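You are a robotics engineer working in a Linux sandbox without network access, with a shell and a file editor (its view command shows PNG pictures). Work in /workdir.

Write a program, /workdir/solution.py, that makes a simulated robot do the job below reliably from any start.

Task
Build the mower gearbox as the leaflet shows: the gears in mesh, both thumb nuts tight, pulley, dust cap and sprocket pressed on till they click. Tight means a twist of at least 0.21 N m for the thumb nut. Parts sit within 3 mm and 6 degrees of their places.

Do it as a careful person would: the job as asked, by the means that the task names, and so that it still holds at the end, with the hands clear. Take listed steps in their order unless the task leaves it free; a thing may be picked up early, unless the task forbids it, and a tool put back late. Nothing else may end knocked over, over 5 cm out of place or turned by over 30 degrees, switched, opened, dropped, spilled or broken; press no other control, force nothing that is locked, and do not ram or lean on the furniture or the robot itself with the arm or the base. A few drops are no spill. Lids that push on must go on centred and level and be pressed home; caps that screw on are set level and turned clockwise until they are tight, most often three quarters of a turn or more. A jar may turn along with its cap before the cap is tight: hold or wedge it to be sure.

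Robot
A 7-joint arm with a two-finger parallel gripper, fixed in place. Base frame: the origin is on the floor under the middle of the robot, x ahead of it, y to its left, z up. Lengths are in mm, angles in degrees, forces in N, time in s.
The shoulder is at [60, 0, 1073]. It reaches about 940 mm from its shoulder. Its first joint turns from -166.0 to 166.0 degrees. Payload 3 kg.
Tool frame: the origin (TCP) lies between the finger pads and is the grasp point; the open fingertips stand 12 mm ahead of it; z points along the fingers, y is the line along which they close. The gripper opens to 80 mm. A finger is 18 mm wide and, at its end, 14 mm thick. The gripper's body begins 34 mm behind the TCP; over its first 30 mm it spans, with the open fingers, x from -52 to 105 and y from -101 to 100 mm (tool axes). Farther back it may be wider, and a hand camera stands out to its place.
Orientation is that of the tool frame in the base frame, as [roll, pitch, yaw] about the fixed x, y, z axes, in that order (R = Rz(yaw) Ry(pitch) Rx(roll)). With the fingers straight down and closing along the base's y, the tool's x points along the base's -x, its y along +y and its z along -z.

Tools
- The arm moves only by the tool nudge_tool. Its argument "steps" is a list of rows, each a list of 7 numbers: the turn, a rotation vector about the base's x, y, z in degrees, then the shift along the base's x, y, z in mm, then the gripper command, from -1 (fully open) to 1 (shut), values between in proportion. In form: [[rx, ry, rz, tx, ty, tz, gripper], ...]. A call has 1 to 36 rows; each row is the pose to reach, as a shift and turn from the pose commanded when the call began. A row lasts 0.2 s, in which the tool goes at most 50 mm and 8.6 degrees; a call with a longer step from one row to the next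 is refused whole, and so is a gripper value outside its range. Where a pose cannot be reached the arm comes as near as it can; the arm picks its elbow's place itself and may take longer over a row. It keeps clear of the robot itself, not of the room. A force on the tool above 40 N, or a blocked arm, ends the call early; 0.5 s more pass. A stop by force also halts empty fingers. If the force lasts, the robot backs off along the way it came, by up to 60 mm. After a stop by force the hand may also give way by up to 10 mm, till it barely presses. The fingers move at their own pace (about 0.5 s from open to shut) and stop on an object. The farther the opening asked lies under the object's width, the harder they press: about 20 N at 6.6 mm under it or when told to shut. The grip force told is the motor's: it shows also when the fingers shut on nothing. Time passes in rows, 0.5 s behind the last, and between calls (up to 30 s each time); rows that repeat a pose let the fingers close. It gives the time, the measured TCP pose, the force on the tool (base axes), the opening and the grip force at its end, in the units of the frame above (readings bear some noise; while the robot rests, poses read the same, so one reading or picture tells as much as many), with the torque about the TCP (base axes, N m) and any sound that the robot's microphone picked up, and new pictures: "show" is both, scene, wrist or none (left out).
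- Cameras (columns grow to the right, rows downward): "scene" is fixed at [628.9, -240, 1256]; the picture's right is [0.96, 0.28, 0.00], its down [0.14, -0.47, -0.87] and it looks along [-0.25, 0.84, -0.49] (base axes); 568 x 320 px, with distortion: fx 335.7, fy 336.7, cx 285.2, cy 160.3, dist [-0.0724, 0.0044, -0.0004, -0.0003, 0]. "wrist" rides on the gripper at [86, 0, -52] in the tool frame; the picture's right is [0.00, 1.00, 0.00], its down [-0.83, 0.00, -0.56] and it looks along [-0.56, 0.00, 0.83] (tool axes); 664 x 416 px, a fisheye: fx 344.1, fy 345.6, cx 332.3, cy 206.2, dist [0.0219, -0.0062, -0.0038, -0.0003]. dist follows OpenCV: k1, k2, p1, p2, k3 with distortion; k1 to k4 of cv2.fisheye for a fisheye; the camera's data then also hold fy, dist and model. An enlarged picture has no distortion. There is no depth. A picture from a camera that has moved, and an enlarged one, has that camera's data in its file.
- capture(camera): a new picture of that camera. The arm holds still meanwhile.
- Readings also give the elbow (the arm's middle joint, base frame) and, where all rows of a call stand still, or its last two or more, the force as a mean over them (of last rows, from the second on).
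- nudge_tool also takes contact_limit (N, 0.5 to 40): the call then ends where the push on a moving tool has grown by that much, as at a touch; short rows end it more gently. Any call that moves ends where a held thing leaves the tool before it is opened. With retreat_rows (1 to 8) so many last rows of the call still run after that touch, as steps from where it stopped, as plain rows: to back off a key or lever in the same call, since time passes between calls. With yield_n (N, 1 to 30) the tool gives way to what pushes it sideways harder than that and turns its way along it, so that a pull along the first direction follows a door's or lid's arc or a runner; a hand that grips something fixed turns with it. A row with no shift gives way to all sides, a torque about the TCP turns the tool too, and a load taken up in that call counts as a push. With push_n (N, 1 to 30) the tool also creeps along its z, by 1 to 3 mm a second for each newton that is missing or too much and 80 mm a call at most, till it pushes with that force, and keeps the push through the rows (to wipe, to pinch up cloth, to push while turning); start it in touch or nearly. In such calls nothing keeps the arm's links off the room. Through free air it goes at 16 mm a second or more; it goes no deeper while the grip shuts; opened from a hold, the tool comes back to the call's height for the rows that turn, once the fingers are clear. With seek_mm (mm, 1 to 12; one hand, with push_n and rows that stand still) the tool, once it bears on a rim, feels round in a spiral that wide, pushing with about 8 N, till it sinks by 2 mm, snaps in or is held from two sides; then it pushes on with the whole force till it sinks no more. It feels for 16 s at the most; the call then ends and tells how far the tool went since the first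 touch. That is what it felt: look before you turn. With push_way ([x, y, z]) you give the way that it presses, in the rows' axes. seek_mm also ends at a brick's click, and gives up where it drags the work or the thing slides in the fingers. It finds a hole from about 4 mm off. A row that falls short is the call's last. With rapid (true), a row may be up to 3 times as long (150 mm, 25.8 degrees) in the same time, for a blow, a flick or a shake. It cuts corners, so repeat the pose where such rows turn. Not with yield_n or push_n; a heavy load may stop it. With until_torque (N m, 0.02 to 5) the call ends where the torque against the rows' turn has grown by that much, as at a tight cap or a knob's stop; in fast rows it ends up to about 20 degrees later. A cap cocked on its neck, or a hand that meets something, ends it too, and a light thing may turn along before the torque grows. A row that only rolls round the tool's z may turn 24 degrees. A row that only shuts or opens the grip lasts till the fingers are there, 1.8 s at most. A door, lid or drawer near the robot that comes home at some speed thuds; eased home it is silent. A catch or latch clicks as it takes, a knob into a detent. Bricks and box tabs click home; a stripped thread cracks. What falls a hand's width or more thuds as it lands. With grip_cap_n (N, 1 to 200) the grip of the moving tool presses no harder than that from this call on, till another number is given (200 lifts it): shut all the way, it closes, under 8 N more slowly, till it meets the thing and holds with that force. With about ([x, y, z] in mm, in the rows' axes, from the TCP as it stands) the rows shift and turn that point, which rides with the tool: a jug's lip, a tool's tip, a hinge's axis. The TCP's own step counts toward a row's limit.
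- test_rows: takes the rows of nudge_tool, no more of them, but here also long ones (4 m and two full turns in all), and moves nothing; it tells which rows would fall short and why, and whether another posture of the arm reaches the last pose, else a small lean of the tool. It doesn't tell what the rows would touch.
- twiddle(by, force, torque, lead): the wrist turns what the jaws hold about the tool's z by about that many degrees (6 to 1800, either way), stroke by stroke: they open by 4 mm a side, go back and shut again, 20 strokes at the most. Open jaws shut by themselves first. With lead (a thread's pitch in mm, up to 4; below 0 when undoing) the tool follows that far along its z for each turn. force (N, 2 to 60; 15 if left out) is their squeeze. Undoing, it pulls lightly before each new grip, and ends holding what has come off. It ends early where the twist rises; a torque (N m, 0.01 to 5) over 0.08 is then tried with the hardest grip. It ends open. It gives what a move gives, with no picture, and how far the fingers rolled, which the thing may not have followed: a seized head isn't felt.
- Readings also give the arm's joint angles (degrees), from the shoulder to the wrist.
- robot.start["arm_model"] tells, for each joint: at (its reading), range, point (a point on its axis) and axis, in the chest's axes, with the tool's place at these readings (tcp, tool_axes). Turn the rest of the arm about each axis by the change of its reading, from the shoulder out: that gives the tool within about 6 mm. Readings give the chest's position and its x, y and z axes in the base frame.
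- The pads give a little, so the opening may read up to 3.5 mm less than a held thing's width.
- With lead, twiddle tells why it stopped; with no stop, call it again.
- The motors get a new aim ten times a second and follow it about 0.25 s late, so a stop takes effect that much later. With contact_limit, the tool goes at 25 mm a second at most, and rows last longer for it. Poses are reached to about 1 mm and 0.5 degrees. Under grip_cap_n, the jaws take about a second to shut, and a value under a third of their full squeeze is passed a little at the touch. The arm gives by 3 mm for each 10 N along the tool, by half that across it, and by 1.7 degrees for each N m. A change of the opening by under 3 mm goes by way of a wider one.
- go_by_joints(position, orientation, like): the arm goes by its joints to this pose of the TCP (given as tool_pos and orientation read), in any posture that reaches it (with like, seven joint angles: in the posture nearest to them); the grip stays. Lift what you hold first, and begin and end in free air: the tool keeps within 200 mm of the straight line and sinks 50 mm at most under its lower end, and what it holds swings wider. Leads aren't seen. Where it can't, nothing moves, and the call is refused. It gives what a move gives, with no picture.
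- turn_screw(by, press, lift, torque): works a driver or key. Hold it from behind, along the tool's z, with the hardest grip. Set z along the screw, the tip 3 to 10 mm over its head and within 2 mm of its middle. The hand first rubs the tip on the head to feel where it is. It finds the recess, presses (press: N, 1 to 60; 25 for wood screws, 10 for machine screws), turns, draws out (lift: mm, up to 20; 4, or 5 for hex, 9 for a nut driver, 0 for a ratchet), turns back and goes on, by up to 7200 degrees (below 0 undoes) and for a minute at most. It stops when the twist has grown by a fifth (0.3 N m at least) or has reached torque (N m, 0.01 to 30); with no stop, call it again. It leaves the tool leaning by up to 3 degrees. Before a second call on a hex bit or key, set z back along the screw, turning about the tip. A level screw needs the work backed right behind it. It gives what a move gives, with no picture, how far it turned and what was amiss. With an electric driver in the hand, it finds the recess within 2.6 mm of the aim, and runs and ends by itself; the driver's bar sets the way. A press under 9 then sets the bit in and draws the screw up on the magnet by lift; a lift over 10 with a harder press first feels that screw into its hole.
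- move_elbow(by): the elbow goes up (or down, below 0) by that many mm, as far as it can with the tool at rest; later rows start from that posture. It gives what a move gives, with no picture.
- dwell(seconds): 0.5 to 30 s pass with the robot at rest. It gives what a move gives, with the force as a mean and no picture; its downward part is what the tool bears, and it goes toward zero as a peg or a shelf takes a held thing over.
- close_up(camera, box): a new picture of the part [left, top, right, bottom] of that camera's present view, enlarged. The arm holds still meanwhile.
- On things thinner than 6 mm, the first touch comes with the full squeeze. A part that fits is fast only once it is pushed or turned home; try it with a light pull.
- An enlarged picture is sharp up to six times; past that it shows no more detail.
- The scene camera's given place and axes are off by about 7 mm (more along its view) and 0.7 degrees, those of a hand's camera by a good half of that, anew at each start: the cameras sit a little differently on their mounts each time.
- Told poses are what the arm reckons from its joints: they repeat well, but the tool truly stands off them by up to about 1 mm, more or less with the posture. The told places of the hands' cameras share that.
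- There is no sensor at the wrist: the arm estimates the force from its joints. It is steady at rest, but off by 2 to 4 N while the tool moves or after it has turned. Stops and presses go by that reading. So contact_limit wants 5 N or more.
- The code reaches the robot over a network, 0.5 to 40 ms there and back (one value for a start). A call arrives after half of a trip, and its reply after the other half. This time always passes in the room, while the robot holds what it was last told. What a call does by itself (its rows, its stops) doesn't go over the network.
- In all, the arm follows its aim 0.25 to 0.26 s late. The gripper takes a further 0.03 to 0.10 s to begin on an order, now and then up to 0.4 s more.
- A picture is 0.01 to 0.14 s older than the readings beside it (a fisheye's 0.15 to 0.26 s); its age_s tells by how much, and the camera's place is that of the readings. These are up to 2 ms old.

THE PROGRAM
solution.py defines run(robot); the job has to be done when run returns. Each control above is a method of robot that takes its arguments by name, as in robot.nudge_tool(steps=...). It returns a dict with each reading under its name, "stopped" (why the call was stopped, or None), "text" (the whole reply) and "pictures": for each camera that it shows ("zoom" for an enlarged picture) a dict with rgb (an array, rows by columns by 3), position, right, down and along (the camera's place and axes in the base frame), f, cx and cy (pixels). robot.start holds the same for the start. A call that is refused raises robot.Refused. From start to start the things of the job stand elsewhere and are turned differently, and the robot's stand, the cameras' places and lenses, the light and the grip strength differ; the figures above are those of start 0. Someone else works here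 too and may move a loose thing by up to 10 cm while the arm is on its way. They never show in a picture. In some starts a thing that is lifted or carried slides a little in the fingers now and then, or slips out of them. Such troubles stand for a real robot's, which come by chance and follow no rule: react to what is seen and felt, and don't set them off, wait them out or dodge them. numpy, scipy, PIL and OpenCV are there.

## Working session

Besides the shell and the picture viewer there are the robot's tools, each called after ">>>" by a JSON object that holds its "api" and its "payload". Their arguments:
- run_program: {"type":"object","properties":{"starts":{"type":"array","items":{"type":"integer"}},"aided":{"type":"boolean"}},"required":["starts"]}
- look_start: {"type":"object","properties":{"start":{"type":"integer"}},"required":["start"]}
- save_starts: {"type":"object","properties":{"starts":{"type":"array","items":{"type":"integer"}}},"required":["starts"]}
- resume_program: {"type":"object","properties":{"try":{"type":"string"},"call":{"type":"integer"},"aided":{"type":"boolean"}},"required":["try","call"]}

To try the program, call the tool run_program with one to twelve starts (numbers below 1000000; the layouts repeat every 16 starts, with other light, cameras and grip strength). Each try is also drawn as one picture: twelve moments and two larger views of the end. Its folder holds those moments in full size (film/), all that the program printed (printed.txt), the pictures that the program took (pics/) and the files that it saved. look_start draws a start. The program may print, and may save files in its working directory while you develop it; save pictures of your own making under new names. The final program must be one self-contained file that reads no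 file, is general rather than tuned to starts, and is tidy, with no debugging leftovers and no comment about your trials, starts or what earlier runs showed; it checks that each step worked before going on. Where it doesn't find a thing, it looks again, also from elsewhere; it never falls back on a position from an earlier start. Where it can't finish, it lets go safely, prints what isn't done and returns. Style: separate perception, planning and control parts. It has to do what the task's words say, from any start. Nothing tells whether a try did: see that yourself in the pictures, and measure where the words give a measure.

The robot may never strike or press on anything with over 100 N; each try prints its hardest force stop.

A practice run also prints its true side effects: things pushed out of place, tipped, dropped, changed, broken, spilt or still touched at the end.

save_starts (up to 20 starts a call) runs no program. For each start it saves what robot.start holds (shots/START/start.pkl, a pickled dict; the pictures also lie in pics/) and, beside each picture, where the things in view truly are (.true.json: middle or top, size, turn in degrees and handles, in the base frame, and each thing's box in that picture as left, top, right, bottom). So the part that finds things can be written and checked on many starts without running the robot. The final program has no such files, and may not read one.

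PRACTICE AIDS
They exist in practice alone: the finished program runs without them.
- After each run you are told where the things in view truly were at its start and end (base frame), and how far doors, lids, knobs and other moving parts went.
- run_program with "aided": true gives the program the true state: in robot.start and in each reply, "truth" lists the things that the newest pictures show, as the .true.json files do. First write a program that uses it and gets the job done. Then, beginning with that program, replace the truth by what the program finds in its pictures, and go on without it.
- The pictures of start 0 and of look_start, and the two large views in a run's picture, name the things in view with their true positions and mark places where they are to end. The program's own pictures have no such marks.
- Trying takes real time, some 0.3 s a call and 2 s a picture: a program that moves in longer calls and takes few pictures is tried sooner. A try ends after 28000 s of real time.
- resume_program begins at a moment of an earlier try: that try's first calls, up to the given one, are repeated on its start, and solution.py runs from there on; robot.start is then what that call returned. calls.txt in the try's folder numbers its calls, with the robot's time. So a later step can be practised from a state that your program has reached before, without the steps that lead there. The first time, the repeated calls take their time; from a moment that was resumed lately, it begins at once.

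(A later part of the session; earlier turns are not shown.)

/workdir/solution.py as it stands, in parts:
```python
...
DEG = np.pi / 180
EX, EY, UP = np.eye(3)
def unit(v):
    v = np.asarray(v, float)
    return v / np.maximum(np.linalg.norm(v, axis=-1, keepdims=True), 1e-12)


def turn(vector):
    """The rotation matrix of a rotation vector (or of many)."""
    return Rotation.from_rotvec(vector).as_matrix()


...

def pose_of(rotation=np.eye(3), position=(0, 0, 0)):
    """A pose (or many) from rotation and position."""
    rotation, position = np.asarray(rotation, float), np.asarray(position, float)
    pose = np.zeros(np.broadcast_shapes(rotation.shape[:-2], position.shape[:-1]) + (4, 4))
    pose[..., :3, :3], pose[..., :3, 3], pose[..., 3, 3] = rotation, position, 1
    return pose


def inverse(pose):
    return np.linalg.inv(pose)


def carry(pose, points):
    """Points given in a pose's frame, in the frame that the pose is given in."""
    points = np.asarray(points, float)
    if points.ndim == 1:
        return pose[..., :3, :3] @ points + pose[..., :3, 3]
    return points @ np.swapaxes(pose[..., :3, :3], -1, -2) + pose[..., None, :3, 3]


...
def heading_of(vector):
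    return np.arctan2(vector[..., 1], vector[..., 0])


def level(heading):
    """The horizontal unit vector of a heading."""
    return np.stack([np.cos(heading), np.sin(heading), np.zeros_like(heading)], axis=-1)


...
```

View /workdir/v/o1.png

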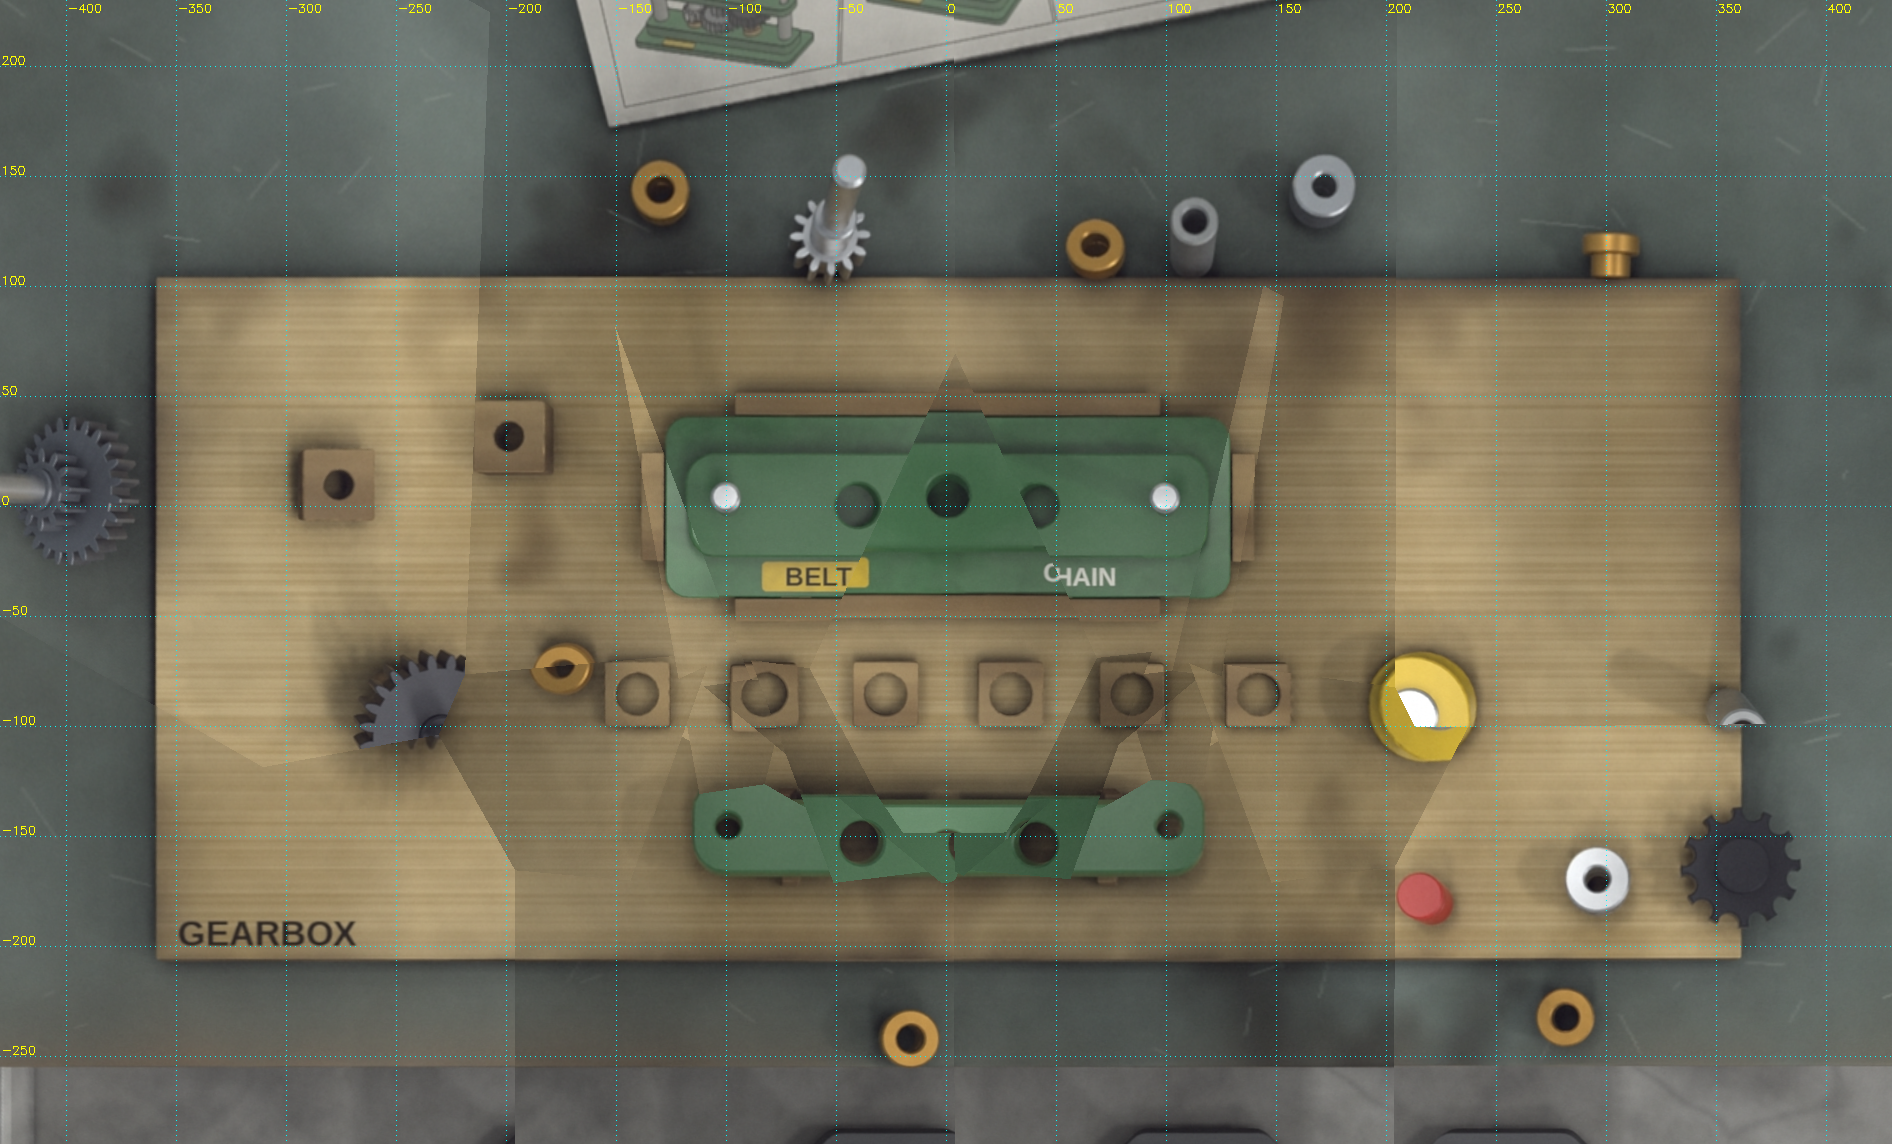

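```bash
cd /workdir
cat > src/b_models.py <<'EOF'

@dataclass
class Solid:
    """A box, or with `round` a cylinder along z, about the middle of its pose."""

    pose: np.ndarray
    half: np.ndarray
    round: bool = False

    @classmethod
    def box(cls, x, y, z):
        spans = np.array([x, y, z], float)
        return cls(pose_of(position=spans.mean(1)), np.ptp(spans, axis=1) / 2)

    @classmethod
    def cylinder(cls, radius, z, at=(0, 0)):
        return cls(pose_of(position=[*at, np.mean(z)]), np.array([radius, radius, np.ptp(z) / 2]), True)

    def moved(self, pose):
        return Solid(pose @ self.pose, self.half, self.round)

    def crossing(self, points, directions):
        """How far along each ray it enters and leaves; entry lies past exit at a miss."""
        rotation = self.pose[:3, :3]
        p, d = (points - self.pose[:3, 3]) @ rotation, directions @ rotation + 1e-9
        near, far = (-np.sign(d) * self.half - p) / d, (np.sign(d) * self.half - p) / d
        if not self.round:
            return near.max(-1), far.min(-1)
        a = d[..., 0] ** 2 + d[..., 1] ** 2
        b = (p[..., 0] * d[..., 0] + p[..., 1] * d[..., 1]) / a
        square = b * b - (p[..., 0] ** 2 + p[..., 1] ** 2 - self.half[0] ** 2) / a
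        root = np.sign(square) * np.sqrt(np.abs(square))
        return np.maximum(near[..., 2], -b - root), np.minimum(far[..., 2], -b + root)

    def distance(self, points):
        """Signed distance of points from its surface."""
        p = (points - self.pose[:3, 3]) @ self.pose[:3, :3]
        if self.round:
            over = np.stack([np.hypot(p[..., 0], p[..., 1]), np.abs(p[..., 2])], -1) - self.half[1:]
        else:
            over = np.abs(p) - self.half
        return np.linalg.norm(np.maximum(over, 0), axis=-1) + np.minimum(over.max(-1), 0)

    def skin(self, pitch):
        """Points on its surface, about `pitch` apart."""
        x, y, z = (np.linspace(-h, h, int(np.ceil(2 * h / pitch)) + 1) for h in self.half)
        if self.round:
            rings = [(self.half[0], h) for h in z]
            rings += [(r, h) for r in np.arange(0.1, self.half[0], pitch) for h in (z[0], z[-1])]
            points = np.vstack([np.c_[circle(r, pitch), np.full(len(circle(r, pitch)), h)] for r, h in rings])
        else:
            points = np.stack(np.meshgrid(x, y, z), -1).reshape(-1, 3)
            points = points[np.isclose(np.abs(points), self.half).any(1)]
        return carry(self.pose, points)


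def circle(radius, pitch):
    """Points round a circle, anticlockwise."""
    angles = np.linspace(0, 2 * np.pi, 4 * int(np.ceil(np.pi * radius / pitch / 2)), endpoint=False)
    return radius * level(angles)[:, :2]


def rounded_rectangle(half_x, half_y, radius):
    corners = [(1, 1), (-1, 1), (-1, -1), (1, -1)]
    arcs = [radius * level(np.linspace(0, np.pi / 2, 7) + k * np.pi / 2)[:, :2]
            + np.multiply(corner, (half_x - radius, half_y - radius)) for k, corner in enumerate(corners)]
    return np.vstack(arcs)


def hidden(points, eye, solids, depth=1.6):
    """Which points have more than `depth` of a solid between themselves and the eye."""
    directions = unit(eye - points)
    result = np.zeros(directions.shape[:-1], bool)
    for solid in solids:
        enter, leave = solid.crossing(points, directions)
        result |= leave - np.maximum(enter, 0) > depth
    return result


class Outline:
    """The edges by which a thing shows in a picture, as points about `pitch` apart."""

    def __init__(self, solids, pitch):
        self.solids, self.pitch = solids, pitch
        self.creases = np.zeros((0, 4, 3))       # place, direction, the two faces' normals
        self.walls = np.zeros((0, 5))            # centre x and y, radius, height, side

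    def add_loop(self, polygon, z, normals=((1, 0), (0, 1))):
        """A closed crease round an anticlockwise polygon; its faces' normals are (outward, up)."""
        closed = np.vstack([polygon, polygon[:1]])
        run = np.r_[0, np.cumsum(np.linalg.norm(np.diff(closed, axis=0), axis=1))]
        count = max(8, int(run[-1] / self.pitch))
        at = (np.arange(count) + 0.5) * run[-1] / count
        places = np.c_[np.interp(at, run, closed[:, 0]), np.interp(at, run, closed[:, 1]), np.full(count, z)]
        along = unit(np.c_[np.diff(closed, axis=0), np.zeros(len(polygon))])[np.searchsorted(run, at) - 1]
        faces = [out * np.cross(along, UP) + up * UP for out, up in normals]
        self.creases = np.concatenate([self.creases, np.stack([places, along, *faces], 1)])

    def add_turned(self, profile, chamfers, at=(0, 0), skip=()):
        """A turned body from its corners (radius, height, chamfer), from the foot up the outside."""
        corners = []
        for before, (r, z, cut), after in zip(profile[-1:] + profile[:-1], profile, profile[1:] + profile[:1]):
            ways = [unit(np.subtract(other[:2], (r, z))) for other in (before, after)]
            corners += [(r, z) + cut * way for way in ways] if cut and chamfers else [np.array([r, z], float)]
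        for before, corner, after in zip(corners[-1:] + corners[:-1], corners, corners[1:] + corners[:1]):
            if corner[0] == 0 or corner[0] in skip:
                continue
            ways = [unit(corner - before), unit(after - corner)]
            self.add_loop(circle(corner[0], 0.3) + at, corner[1], [(way[1], -way[0]) for way in ways])
            if ways[1][1] > 0.999 and after[1] - corner[1] > 3:
                count = int(np.ceil((after[1] - corner[1]) / self.pitch))
                heights = corner[1] + (np.arange(count) + 0.5) * (after[1] - corner[1]) / count
                self.walls = np.vstack([self.walls] + [(*at, corner[0], z, side) for z in heights for side in (-1, 1)])

    def seen_from(self, eyes):
        """For each eye (in the thing's frame): the points, their directions and which are in sight."""
        eyes = eyes[:, None]
        places, along, one, other = np.moveaxis(self.creases, 1, 0)
        toward = eyes - places
        facing = np.maximum((toward * one).sum(-1), (toward * other).sum(-1)) > 0
        centres = np.c_[self.walls[:, :2], self.walls[:, 3]]
        offset = eyes - centres
        ratio = self.walls[:, 2] / np.maximum(np.hypot(offset[..., 0], offset[..., 1]), 1e-6)
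        flanks = centres + self.walls[:, 2:3] * level(heading_of(offset) + self.walls[:, 4] * np.arccos(ratio.clip(0, 1)))
        points = np.concatenate([np.broadcast_to(places, toward.shape), flanks], 1)
        directions = np.vstack([along, np.tile(UP, (len(centres), 1))])
        in_sight = np.concatenate([facing, ratio < 0.5], 1) & ~hidden(points, eyes, self.solids)
        return points, directions, in_sight


# =============================================================================
# Models: the hand, the work place and the parts
# =============================================================================

CAMERA_PLACE = np.array([86.0, 0, -52])
CAMERA_SLANT = 34 * DEG
FULL_OPENING = 80.0
FINGER_REACH = 12.0

HAND_BODY = [
    Solid.box((-22, 22), (-103, 103), (-60, -34)),
    Solid.box((-32, 32), (-104, 104), (-112, -60)),
    Solid.box((-53, -25), (-17, 17), (-86, -42)),
    Solid(pose_of(turn(-CAMERA_SLANT * EY), (94, 0, -63)), np.array([15.0, 16, 13])),
    Solid.cylinder(48, (-250, -112)),
]


def finger_solids(opening):
    steps = [(14, 9.5, (-5, FINGER_REACH)), (20, 10, (-14, -5)), (27, 11, (-34, -14))]
    return [Solid.box((-wide, wide), sorted([side * opening / 2, side * (opening / 2 + thick)]), z)
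            for side in (-1, 1) for thick, wide, z in steps]


# The bench frame: its origin is on the board under the middle of the gearbox's base,
# x runs from the BELT end to the CHAIN end and y away from the bridge plate's rests.
TABLE_Z = -14.0
TABLE_EDGE_Y = -255.0
BOARD = Solid.box((-360, 360), (-205, 105), (TABLE_Z, 0))
BASE_TOP = 22.0
STUD_TOP = 82.0
BORE_XS = (-45.0, 0.0, 45.0)
STUD_XS = (-100.0, 100.0)
BRIDGE_REST = np.array([0.0, -150, 12])
BASE_SOLIDS = [Solid.box((-127, 127), (-41, 41), (0, 8)), Solid.box((-118, 118), (-22, 22), (8, BASE_TOP))] + [
    Solid.cylinder(5, (BASE_TOP, STUD_TOP), (x, 0)) for x in STUD_XS]
FIXTURES = [BOARD, *BASE_SOLIDS, Solid.box((-96, 96), (-51, 51), (0, 7)), Solid.box((-138, 138), (-24, 24), (0, 7))]
FIXTURES += [Solid.box((x - 15, x + 15), (-100, -70), (0, 4)) for x in range(-140, 141, 56)]
FIXTURES += [Solid.box((x - 4, x + 4), (-172, -128), (0, 12)) for x in (-72, 72)]
FIXTURES += [Solid.box((x - 16, x + 16), (y - 16, y + 16), (0, 13)) for x, y in ((-200, 30), (-280, 10), (-245, -90))]


def base_outline(pitch):
    outline = Outline(BASE_SOLIDS, pitch)
    outline.add_loop(rounded_rectangle(127, 41, 10), 8)
    outline.add_loop(rounded_rectangle(118, 22, 12), BASE_TOP)
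    outline.pitch = pitch / 2
    for x in BORE_XS:
        outline.add_loop(circle(9.6, 0.3) + (x, 0), BASE_TOP, ((0, 1), (0, 1)))
    for x in STUD_XS:
        outline.add_turned([(0, BASE_TOP, 0), (5, BASE_TOP, 0), (5, STUD_TOP, 1), (0, STUD_TOP, 0)], True, (x, 0))
    return outline


@dataclass
class Gear:
    """A ring of teeth; `flank` is half a tooth as (radius, half its width) from root to tip."""

    teeth: int
    flank: list
    z: tuple

    @property
    def period(self):
        return 2 * np.pi / self.teeth

    def polygon(self):
        radius, half = np.array(self.flank, float).T
        radii, angles = np.r_[radius, radius[::-1]], np.r_[-half / radius, (half / radius)[::-1]]
        return np.vstack([radii[:, None] * level(angles + k * self.period)[:, :2] for k in range(self.teeth)])


class Kind:
    """A kind of turned part; its z points up as it sits in the gearbox, from its foot."""

    def __init__(self, name, colour, profile, grips, gears=(), ends_alike=False):
        self.name, self.colour, self.grips, self.gears, self.ends_alike = name, colour, grips, gears, ends_alike
        self.height = max(z for _, z, _ in profile)
        self.middle = UP * self.height / 2
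        cores = [Solid.cylinder(min(r0, r1), (z0, z1))
                 for (r0, z0, _), (r1, z1, _) in zip(profile, profile[1:]) if z1 > z0]
        self.cores = cores
        self.solids = cores + [Solid.cylinder(gear.flank[-1][0], gear.z) for gear in gears]
        self.radius = max(solid.half[0] for solid in self.solids)
        self.size = np.hypot(self.radius, self.height / 2)
        self.period = max((gear.period for gear in gears), default=0.0)
        self.rough, self.fine = Outline(cores, 2.0), Outline(cores, 1.2)
        for outline in (self.rough, self.fine):
            outline.add_turned(profile, outline is self.fine, skip=[gear.flank[0][0] for gear in gears])
            for gear in gears:
                outline.add_loop(gear.polygon(), gear.z[0], ((0, -1), (0, -1)))
                outline.add_loop(gear.polygon(), gear.z[1], ((0, 1), (0, 1)))


def shaft_profile(*body):
    return [(0, 0, 0), (6, 0, 1.5), (6, 14, 0), *body, (6, 46, 0), (6, 84, 1.5), (0, 84, 0)]


SMALL_FLANK = [(11.9, 1.3), (14.0, 1.7), (15.5, 1.4), (17.4, 0.5)]
LARGE_FLANK = [(26.9, 1.9), (28.5, 1.9), (30.0, 1.55), (32.3, 0.6)]
SPROCKET_FLANK = [(19.6, 5.1), (20.0, 3.6), (21.2, 2.3), (23.0, 1.7), (25.2, 1.9)]

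BUSH = Kind("bush", "brass", [(6.25, 0, 0.8), (9, 0, 0.8), (9, 10, 0), (13, 10, 0.5), (13, 18, 0.8), (6.25, 18, 0.8)],
            grips=[(26, 10, 18), (18, 0, 10)])
PILLAR = Kind("pillar", "grey", [(5.5, 0, 0.8), (10, 0, 0.8), (10, 40, 0.8), (5.5, 40, 0.8)],
              grips=[(20, 0, 40)], ends_alike=True)
NUT = Kind("thumb nut", "grey", [(5.4, 0, 0.8), (9, 0, 0.6), (9, 7, 0), (14, 7, 1), (14, 20, 1), (5.4, 20, 0.9)],
           grips=[(28, 7, 20)])
CAP = Kind("dust cap", "red", [(0, 16, 0), (6.2, 16, 0), (6.2, 0, 0.8), (10, 0, 0.6), (10, 20, 1), (0, 20, 0)],
           grips=[(20, 0, 20)])
PULLEY = Kind("pulley", "yellow",
              [(0, 16, 0), (6.2, 16, 0), (6.2, 0, 0.8), (12, 0, 0), (12, 2, 0), (25, 2, 0.5), (25, 4.5, 0), (17, 9, 0),
               (17, 11, 0), (25, 15.5, 0), (25, 18, 0.5), (12, 18, 0), (12, 20, 1), (0, 20, 0)], grips=[(50, 2, 18)])
SPROCKET = Kind("sprocket", "grey",
                [(0, 16, 0), (6.2, 16, 0), (6.2, 0, 0.8), (12, 0, 0.6), (12, 9, 0), (19.6, 9, 0), (19.6, 17, 0),
                 (12, 17, 0), (12, 20, 0.8), (0, 20, 0)], grips=[(50, 9, 17)], gears=[Gear(12, SPROCKET_FLANK, (9, 17))])
PINION = Kind("pinion shaft", "grey",
              shaft_profile((9, 14, 0), (9, 15, 0), (11.9, 15, 0), (11.9, 28, 0), (9, 28, 0), (9, 46, 0.8)),
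              grips=[(12, 47, 84)], gears=[Gear(12, SMALL_FLANK, (15, 28))])
DOUBLE = Kind("double gear shaft", "grey",
              shaft_profile((9, 14, 0), (9, 15, 0), (26.9, 15, 0), (26.9, 28, 0), (11.9, 28, 0), (11.9, 44, 0),
                            (9, 44, 0), (9, 46, 0.8)),
              grips=[(12, 47, 84)], gears=[Gear(24, LARGE_FLANK, (15, 28)), Gear(12, SMALL_FLANK, (28, 44))])
LARGE = Kind("large gear shaft", "grey",
             shaft_profile((9, 14, 0), (9, 31, 0), (26.9, 31, 0), (26.9, 44, 0), (9, 44, 0), (9, 46, 0.8)),
             grips=[(12, 47, 84)], gears=[Gear(24, LARGE_FLANK, (31, 44))])

EOF
cat > src/c1_views.py <<'EOF'

# =============================================================================
# Perception
# =============================================================================

def ramp(value, low, high):
    return np.clip((value - low) / (high - low), 0, 1)


def tones_of(rgb):
    """Log brightness, and the logs of red and of blue over green."""
    logs = np.log(rgb.astype(np.float32) + 12)
    return np.stack([logs.mean(-1), logs[..., 0] - logs[..., 1], logs[..., 2] - logs[..., 1]], -1)


def lookup(image, pixels):
    """The image's values at these pixels (any shape, column and row last); zero outside."""
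    flat = np.asarray(pixels, np.float32).reshape(-1, 2)
    padded = np.pad(flat, ((0, -len(flat) % 512), (0, 0))).reshape(-1, 512, 2)
    values = cv2.remap(image, padded, None, cv2.INTER_LINEAR)
    return values.reshape(-1, *image.shape[2:])[:len(flat)].reshape(np.shape(pixels)[:-1] + image.shape[2:])


@dataclass
class View:
    """A picture without distortion, its camera's pose, and the fingers that stand in it."""

    rgb: np.ndarray
    camera: np.ndarray
    lens: np.ndarray
    fingers: list = field(default_factory=list)

    @classmethod
    def of(cls, picture, fingers=()):
        axes = Rotation.from_matrix(np.array([picture["right"], picture["down"], picture["along"]]).T).as_matrix()
        lens = np.array([[picture["f"], 0, picture["cx"]], [0, picture["f"], picture["cy"]], [0, 0, 1]])
        return cls(np.ascontiguousarray(picture["rgb"]), pose_of(axes, picture["position"]), lens, list(fingers))

    @property
    def eye(self):
        return self.camera[:3, 3]

    def project(self, points):
        rays = (points - self.eye) @ (self.camera[:3, :3] @ self.lens.T)
        return rays[..., :2] / np.maximum(rays[..., 2:], 1e-3)

    def covers(self, points, border=2):
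        pixels = self.project(points)
        return ((pixels >= border) & (pixels < np.array(self.rgb.shape[1::-1]) - 1 - border)).all(-1)

    def shows(self, points, blockers=()):
        return self.covers(points) & ~hidden(points, self.eye, [*self.fingers, *blockers])

    def grain_at(self, point):
        """The size of a pixel at a point."""
        return (point - self.eye) @ self.camera[:3, 2] / self.lens[0, 0]


def timber_and_paint(view):
    """How much each pixel looks like the wooden board, and like the green castings."""
    _, red, blue = np.moveaxis(tones_of(view.rgb), -1, 0)
    timber = ramp(red - blue, 0.15, 0.35) * ramp(red, -0.03, 0.03)
    paint = ramp(-red, 0.15, 0.3) * ramp(-blue, 0.08, 0.2)
    return np.dstack([timber, paint])


def bench_pattern(points):
    """The weights of timber and paint that speak for the bench, at points of the bench frame."""
    x, y = points[..., 0], points[..., 1]
    base, bridge = (abs(x) < 127) & (abs(y) < 41), (abs(x) < 115) & (abs(y - BRIDGE_REST[1]) < 20)
    board, around = (abs(x) < 360) & (abs(y + 50) < 155), (abs(x) < 400) & (abs(y + 50) < 195)
    timber = np.select([base | bridge, board, around], [-1, 1, -1], 0)
    paint = np.select([base, bridge, around], [6, 3, -1], 0)
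    return np.stack([timber, paint], -1).astype(np.float32)


def find_bench(views, heights):
    """The bench frame to about 15 mm from the colours of board and base, and how sure that is (0 to 1)."""
    pitch, span = 10.0, 1400.0
    masks = [timber_and_paint(view) for view in views]

    def colours_at(points):
        seen = sum(view.covers(points) for view in views)
        return sum(lookup(mask, view.project(points)) for view, mask in zip(views, masks)) / np.maximum(seen, 1)[..., None]

    def grid(half, step):
        axis = np.arange(-half, half + 1, step)
        return np.stack([*np.meshgrid(axis, axis), np.zeros((len(axis),) * 2)], -1)

    def frame_of(x, y, z, heading):
        return pose_of(turn(heading * UP), (x, y, z))

    best, guess = -np.inf, None
    for height in heights:
        plan = colours_at(grid(span, pitch) + height * UP).astype(np.float32)
        for heading in np.arange(0, 360, 6) * DEG:
            match = cv2.matchTemplate(plan, bench_pattern(grid(480, pitch) @ turn(heading * UP)), cv2.TM_CCORR)
            _, value, _, corner = cv2.minMaxLoc(match)
            if value > best:
                best, guess = value, np.array([*(np.array(corner) * pitch - span + 480), height, heading])
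    probes = grid(400, 7.0).reshape(-1, 3)
    probes, weights = probes[bench_pattern(probes).any(1)], bench_pattern(probes)[bench_pattern(probes).any(1)]
    probes[weights[:, 1] > 0, 2] = 15

    def agreement(state):
        return (colours_at(carry(frame_of(*state), probes)) * weights).sum() / weights.clip(0).sum()

    moves = np.vstack([np.zeros(4), np.eye(4), -np.eye(4)]) * [1, 1, 1, 0.004]
    for step in np.repeat([8, 4, 2, 1], 8):
        guess = max(guess + step * moves, key=agreement)
    return frame_of(*guess), agreement(guess)

EOF
cat > build.py <<'EOF'
import glob,sys
src=''.join(open(f).read() for f in sorted(glob.glob('/workdir/src/*.py')))
import re
src=re.sub(r'\n{4,}','\n\n\n',src).rstrip()+'\n'
open('/workdir/core.py','w').write(src)
if len(sys.argv)>1:
    open('/workdir/solution.py','w').write(src+(open(sys.argv[1]).read() if sys.argv[1]!='final' else ''))
EOF
python3 build.py; cat > off.py <<'EOF'
from core import *
import pickle,json,time,glob
np.set_printoptions(suppress=True,precision=2,linewidth=200)
def undist(p):
    K=np.array([[p['f'],0,p['cx']],[0,p['fy'],p['cy']],[0,0,1]]); h,w=p['rgb'].shape[:2]; p=dict(p)
    if p['model']=='fisheye':
        N=np.array([[220,0,332],[0,220,208],[0,0,1.]]); m=cv2.fisheye.initUndistortRectifyMap(K,p['dist'],np.eye(3),N,(w,h),cv2.CV_32FC1)
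    else:
        N=K.copy(); N[1,1]=N[0,0]; m=cv2.initUndistortRectifyMap(K,p['dist'],np.eye(3),N,(w,h),cv2.CV_32FC1)
    p.update(rgb=cv2.remap(p['rgb'],*m,cv2.INTER_LINEAR),f=N[0,0],cx=N[0,2],cy=N[1,2]); return View.of(p)
def true_bench(s):
    th=[t for c in ('scene','wrist') for t in json.load(open(f'/workdir/shots/{s%16}/pics/000_{c}.true.json'))['things']]
    b=[t for t in th if t['name']=='bridge plate'][0]; R=turn(UP*b['yaw']*DEG); o=np.array(b['centre'])+150*R[:,1]; o[2]=754
    return pose_of(R,o)
EOF
python3 - <<'EOF'
from off import *
for s in range(16):
    st=pickle.load(open(f'shots/{s}/start.pkl','rb')); t=time.time()
    F,q=find_bench([undist(st['pictures'][c]) for c in ('scene','wrist')],[700,760,820])
    E=inverse(true_bench(s))@F; print(s,round(q,2),E[:3,3],(heading_of(E[:3,0])/DEG).round(1),round(time.time()-t,1))
EOF
```

```text
0 0.75 [ 5.66  6.98 -7.  ] 0.0 5.1
1 0.77 [-1.  0. -6.] -0.0 4.9
2 0.76 [-5.66 -2.92  1.  ] -0.2 5.3
3 0.73 [14.14 -4.34  6.  ] -0.2 5.0
4 0.74 [-9.19  2.03  7.  ] -0.9 5.1
5 0.51 [-7.07  8.39  5.  ] -1.6 5.1
6 0.76 [  0.71   4.86 -11.  ] 0.0 5.1
7 0.68 [ 2.12 -6.46 -7.  ] -0.2 5.4
8 0.7 [-29.7   11.22   2.  ] -1.6 6.1
9 0.71 [-28.99 -10.7   -3.  ] 1.2 5.9
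10 0.7 [-7.78  6.27  6.  ] -0.9 5.3
11 0.73 [-6.36 -2.21 -2.  ] -0.9 5.4
12 0.78 [ 2.12 -0.8  -8.  ] 1.2 4.9
13 0.76 [ 2.12 -6.46 -5.  ] -0.0 4.8
14 0.68 [-9.9   6.98  0.  ] -2.5 4.8
15 0.68 [-2.83 -2.92 -2.  ] -0.5 4.8
```

```bash
cd /workdir && ls && ls src runs
```

```text
ba.py
base0.py
build.py
core.py
core0.py
mont.py
off.py
ortho.py
pics
runs
shots
solution.py
src
start0
v
runs:
002_start1
003_start1
004_start1
005_start1
006_start14
006_start15
007_start14
007_start15
007_start3
007_start4
008_start0
008_start1
008_start10
008_start12
008_start2
008_start3
008_start5
008_start7
008_start8
008_start9

src:
a_math.py
b_models.py
c1_views.py
d1_kin.py
```

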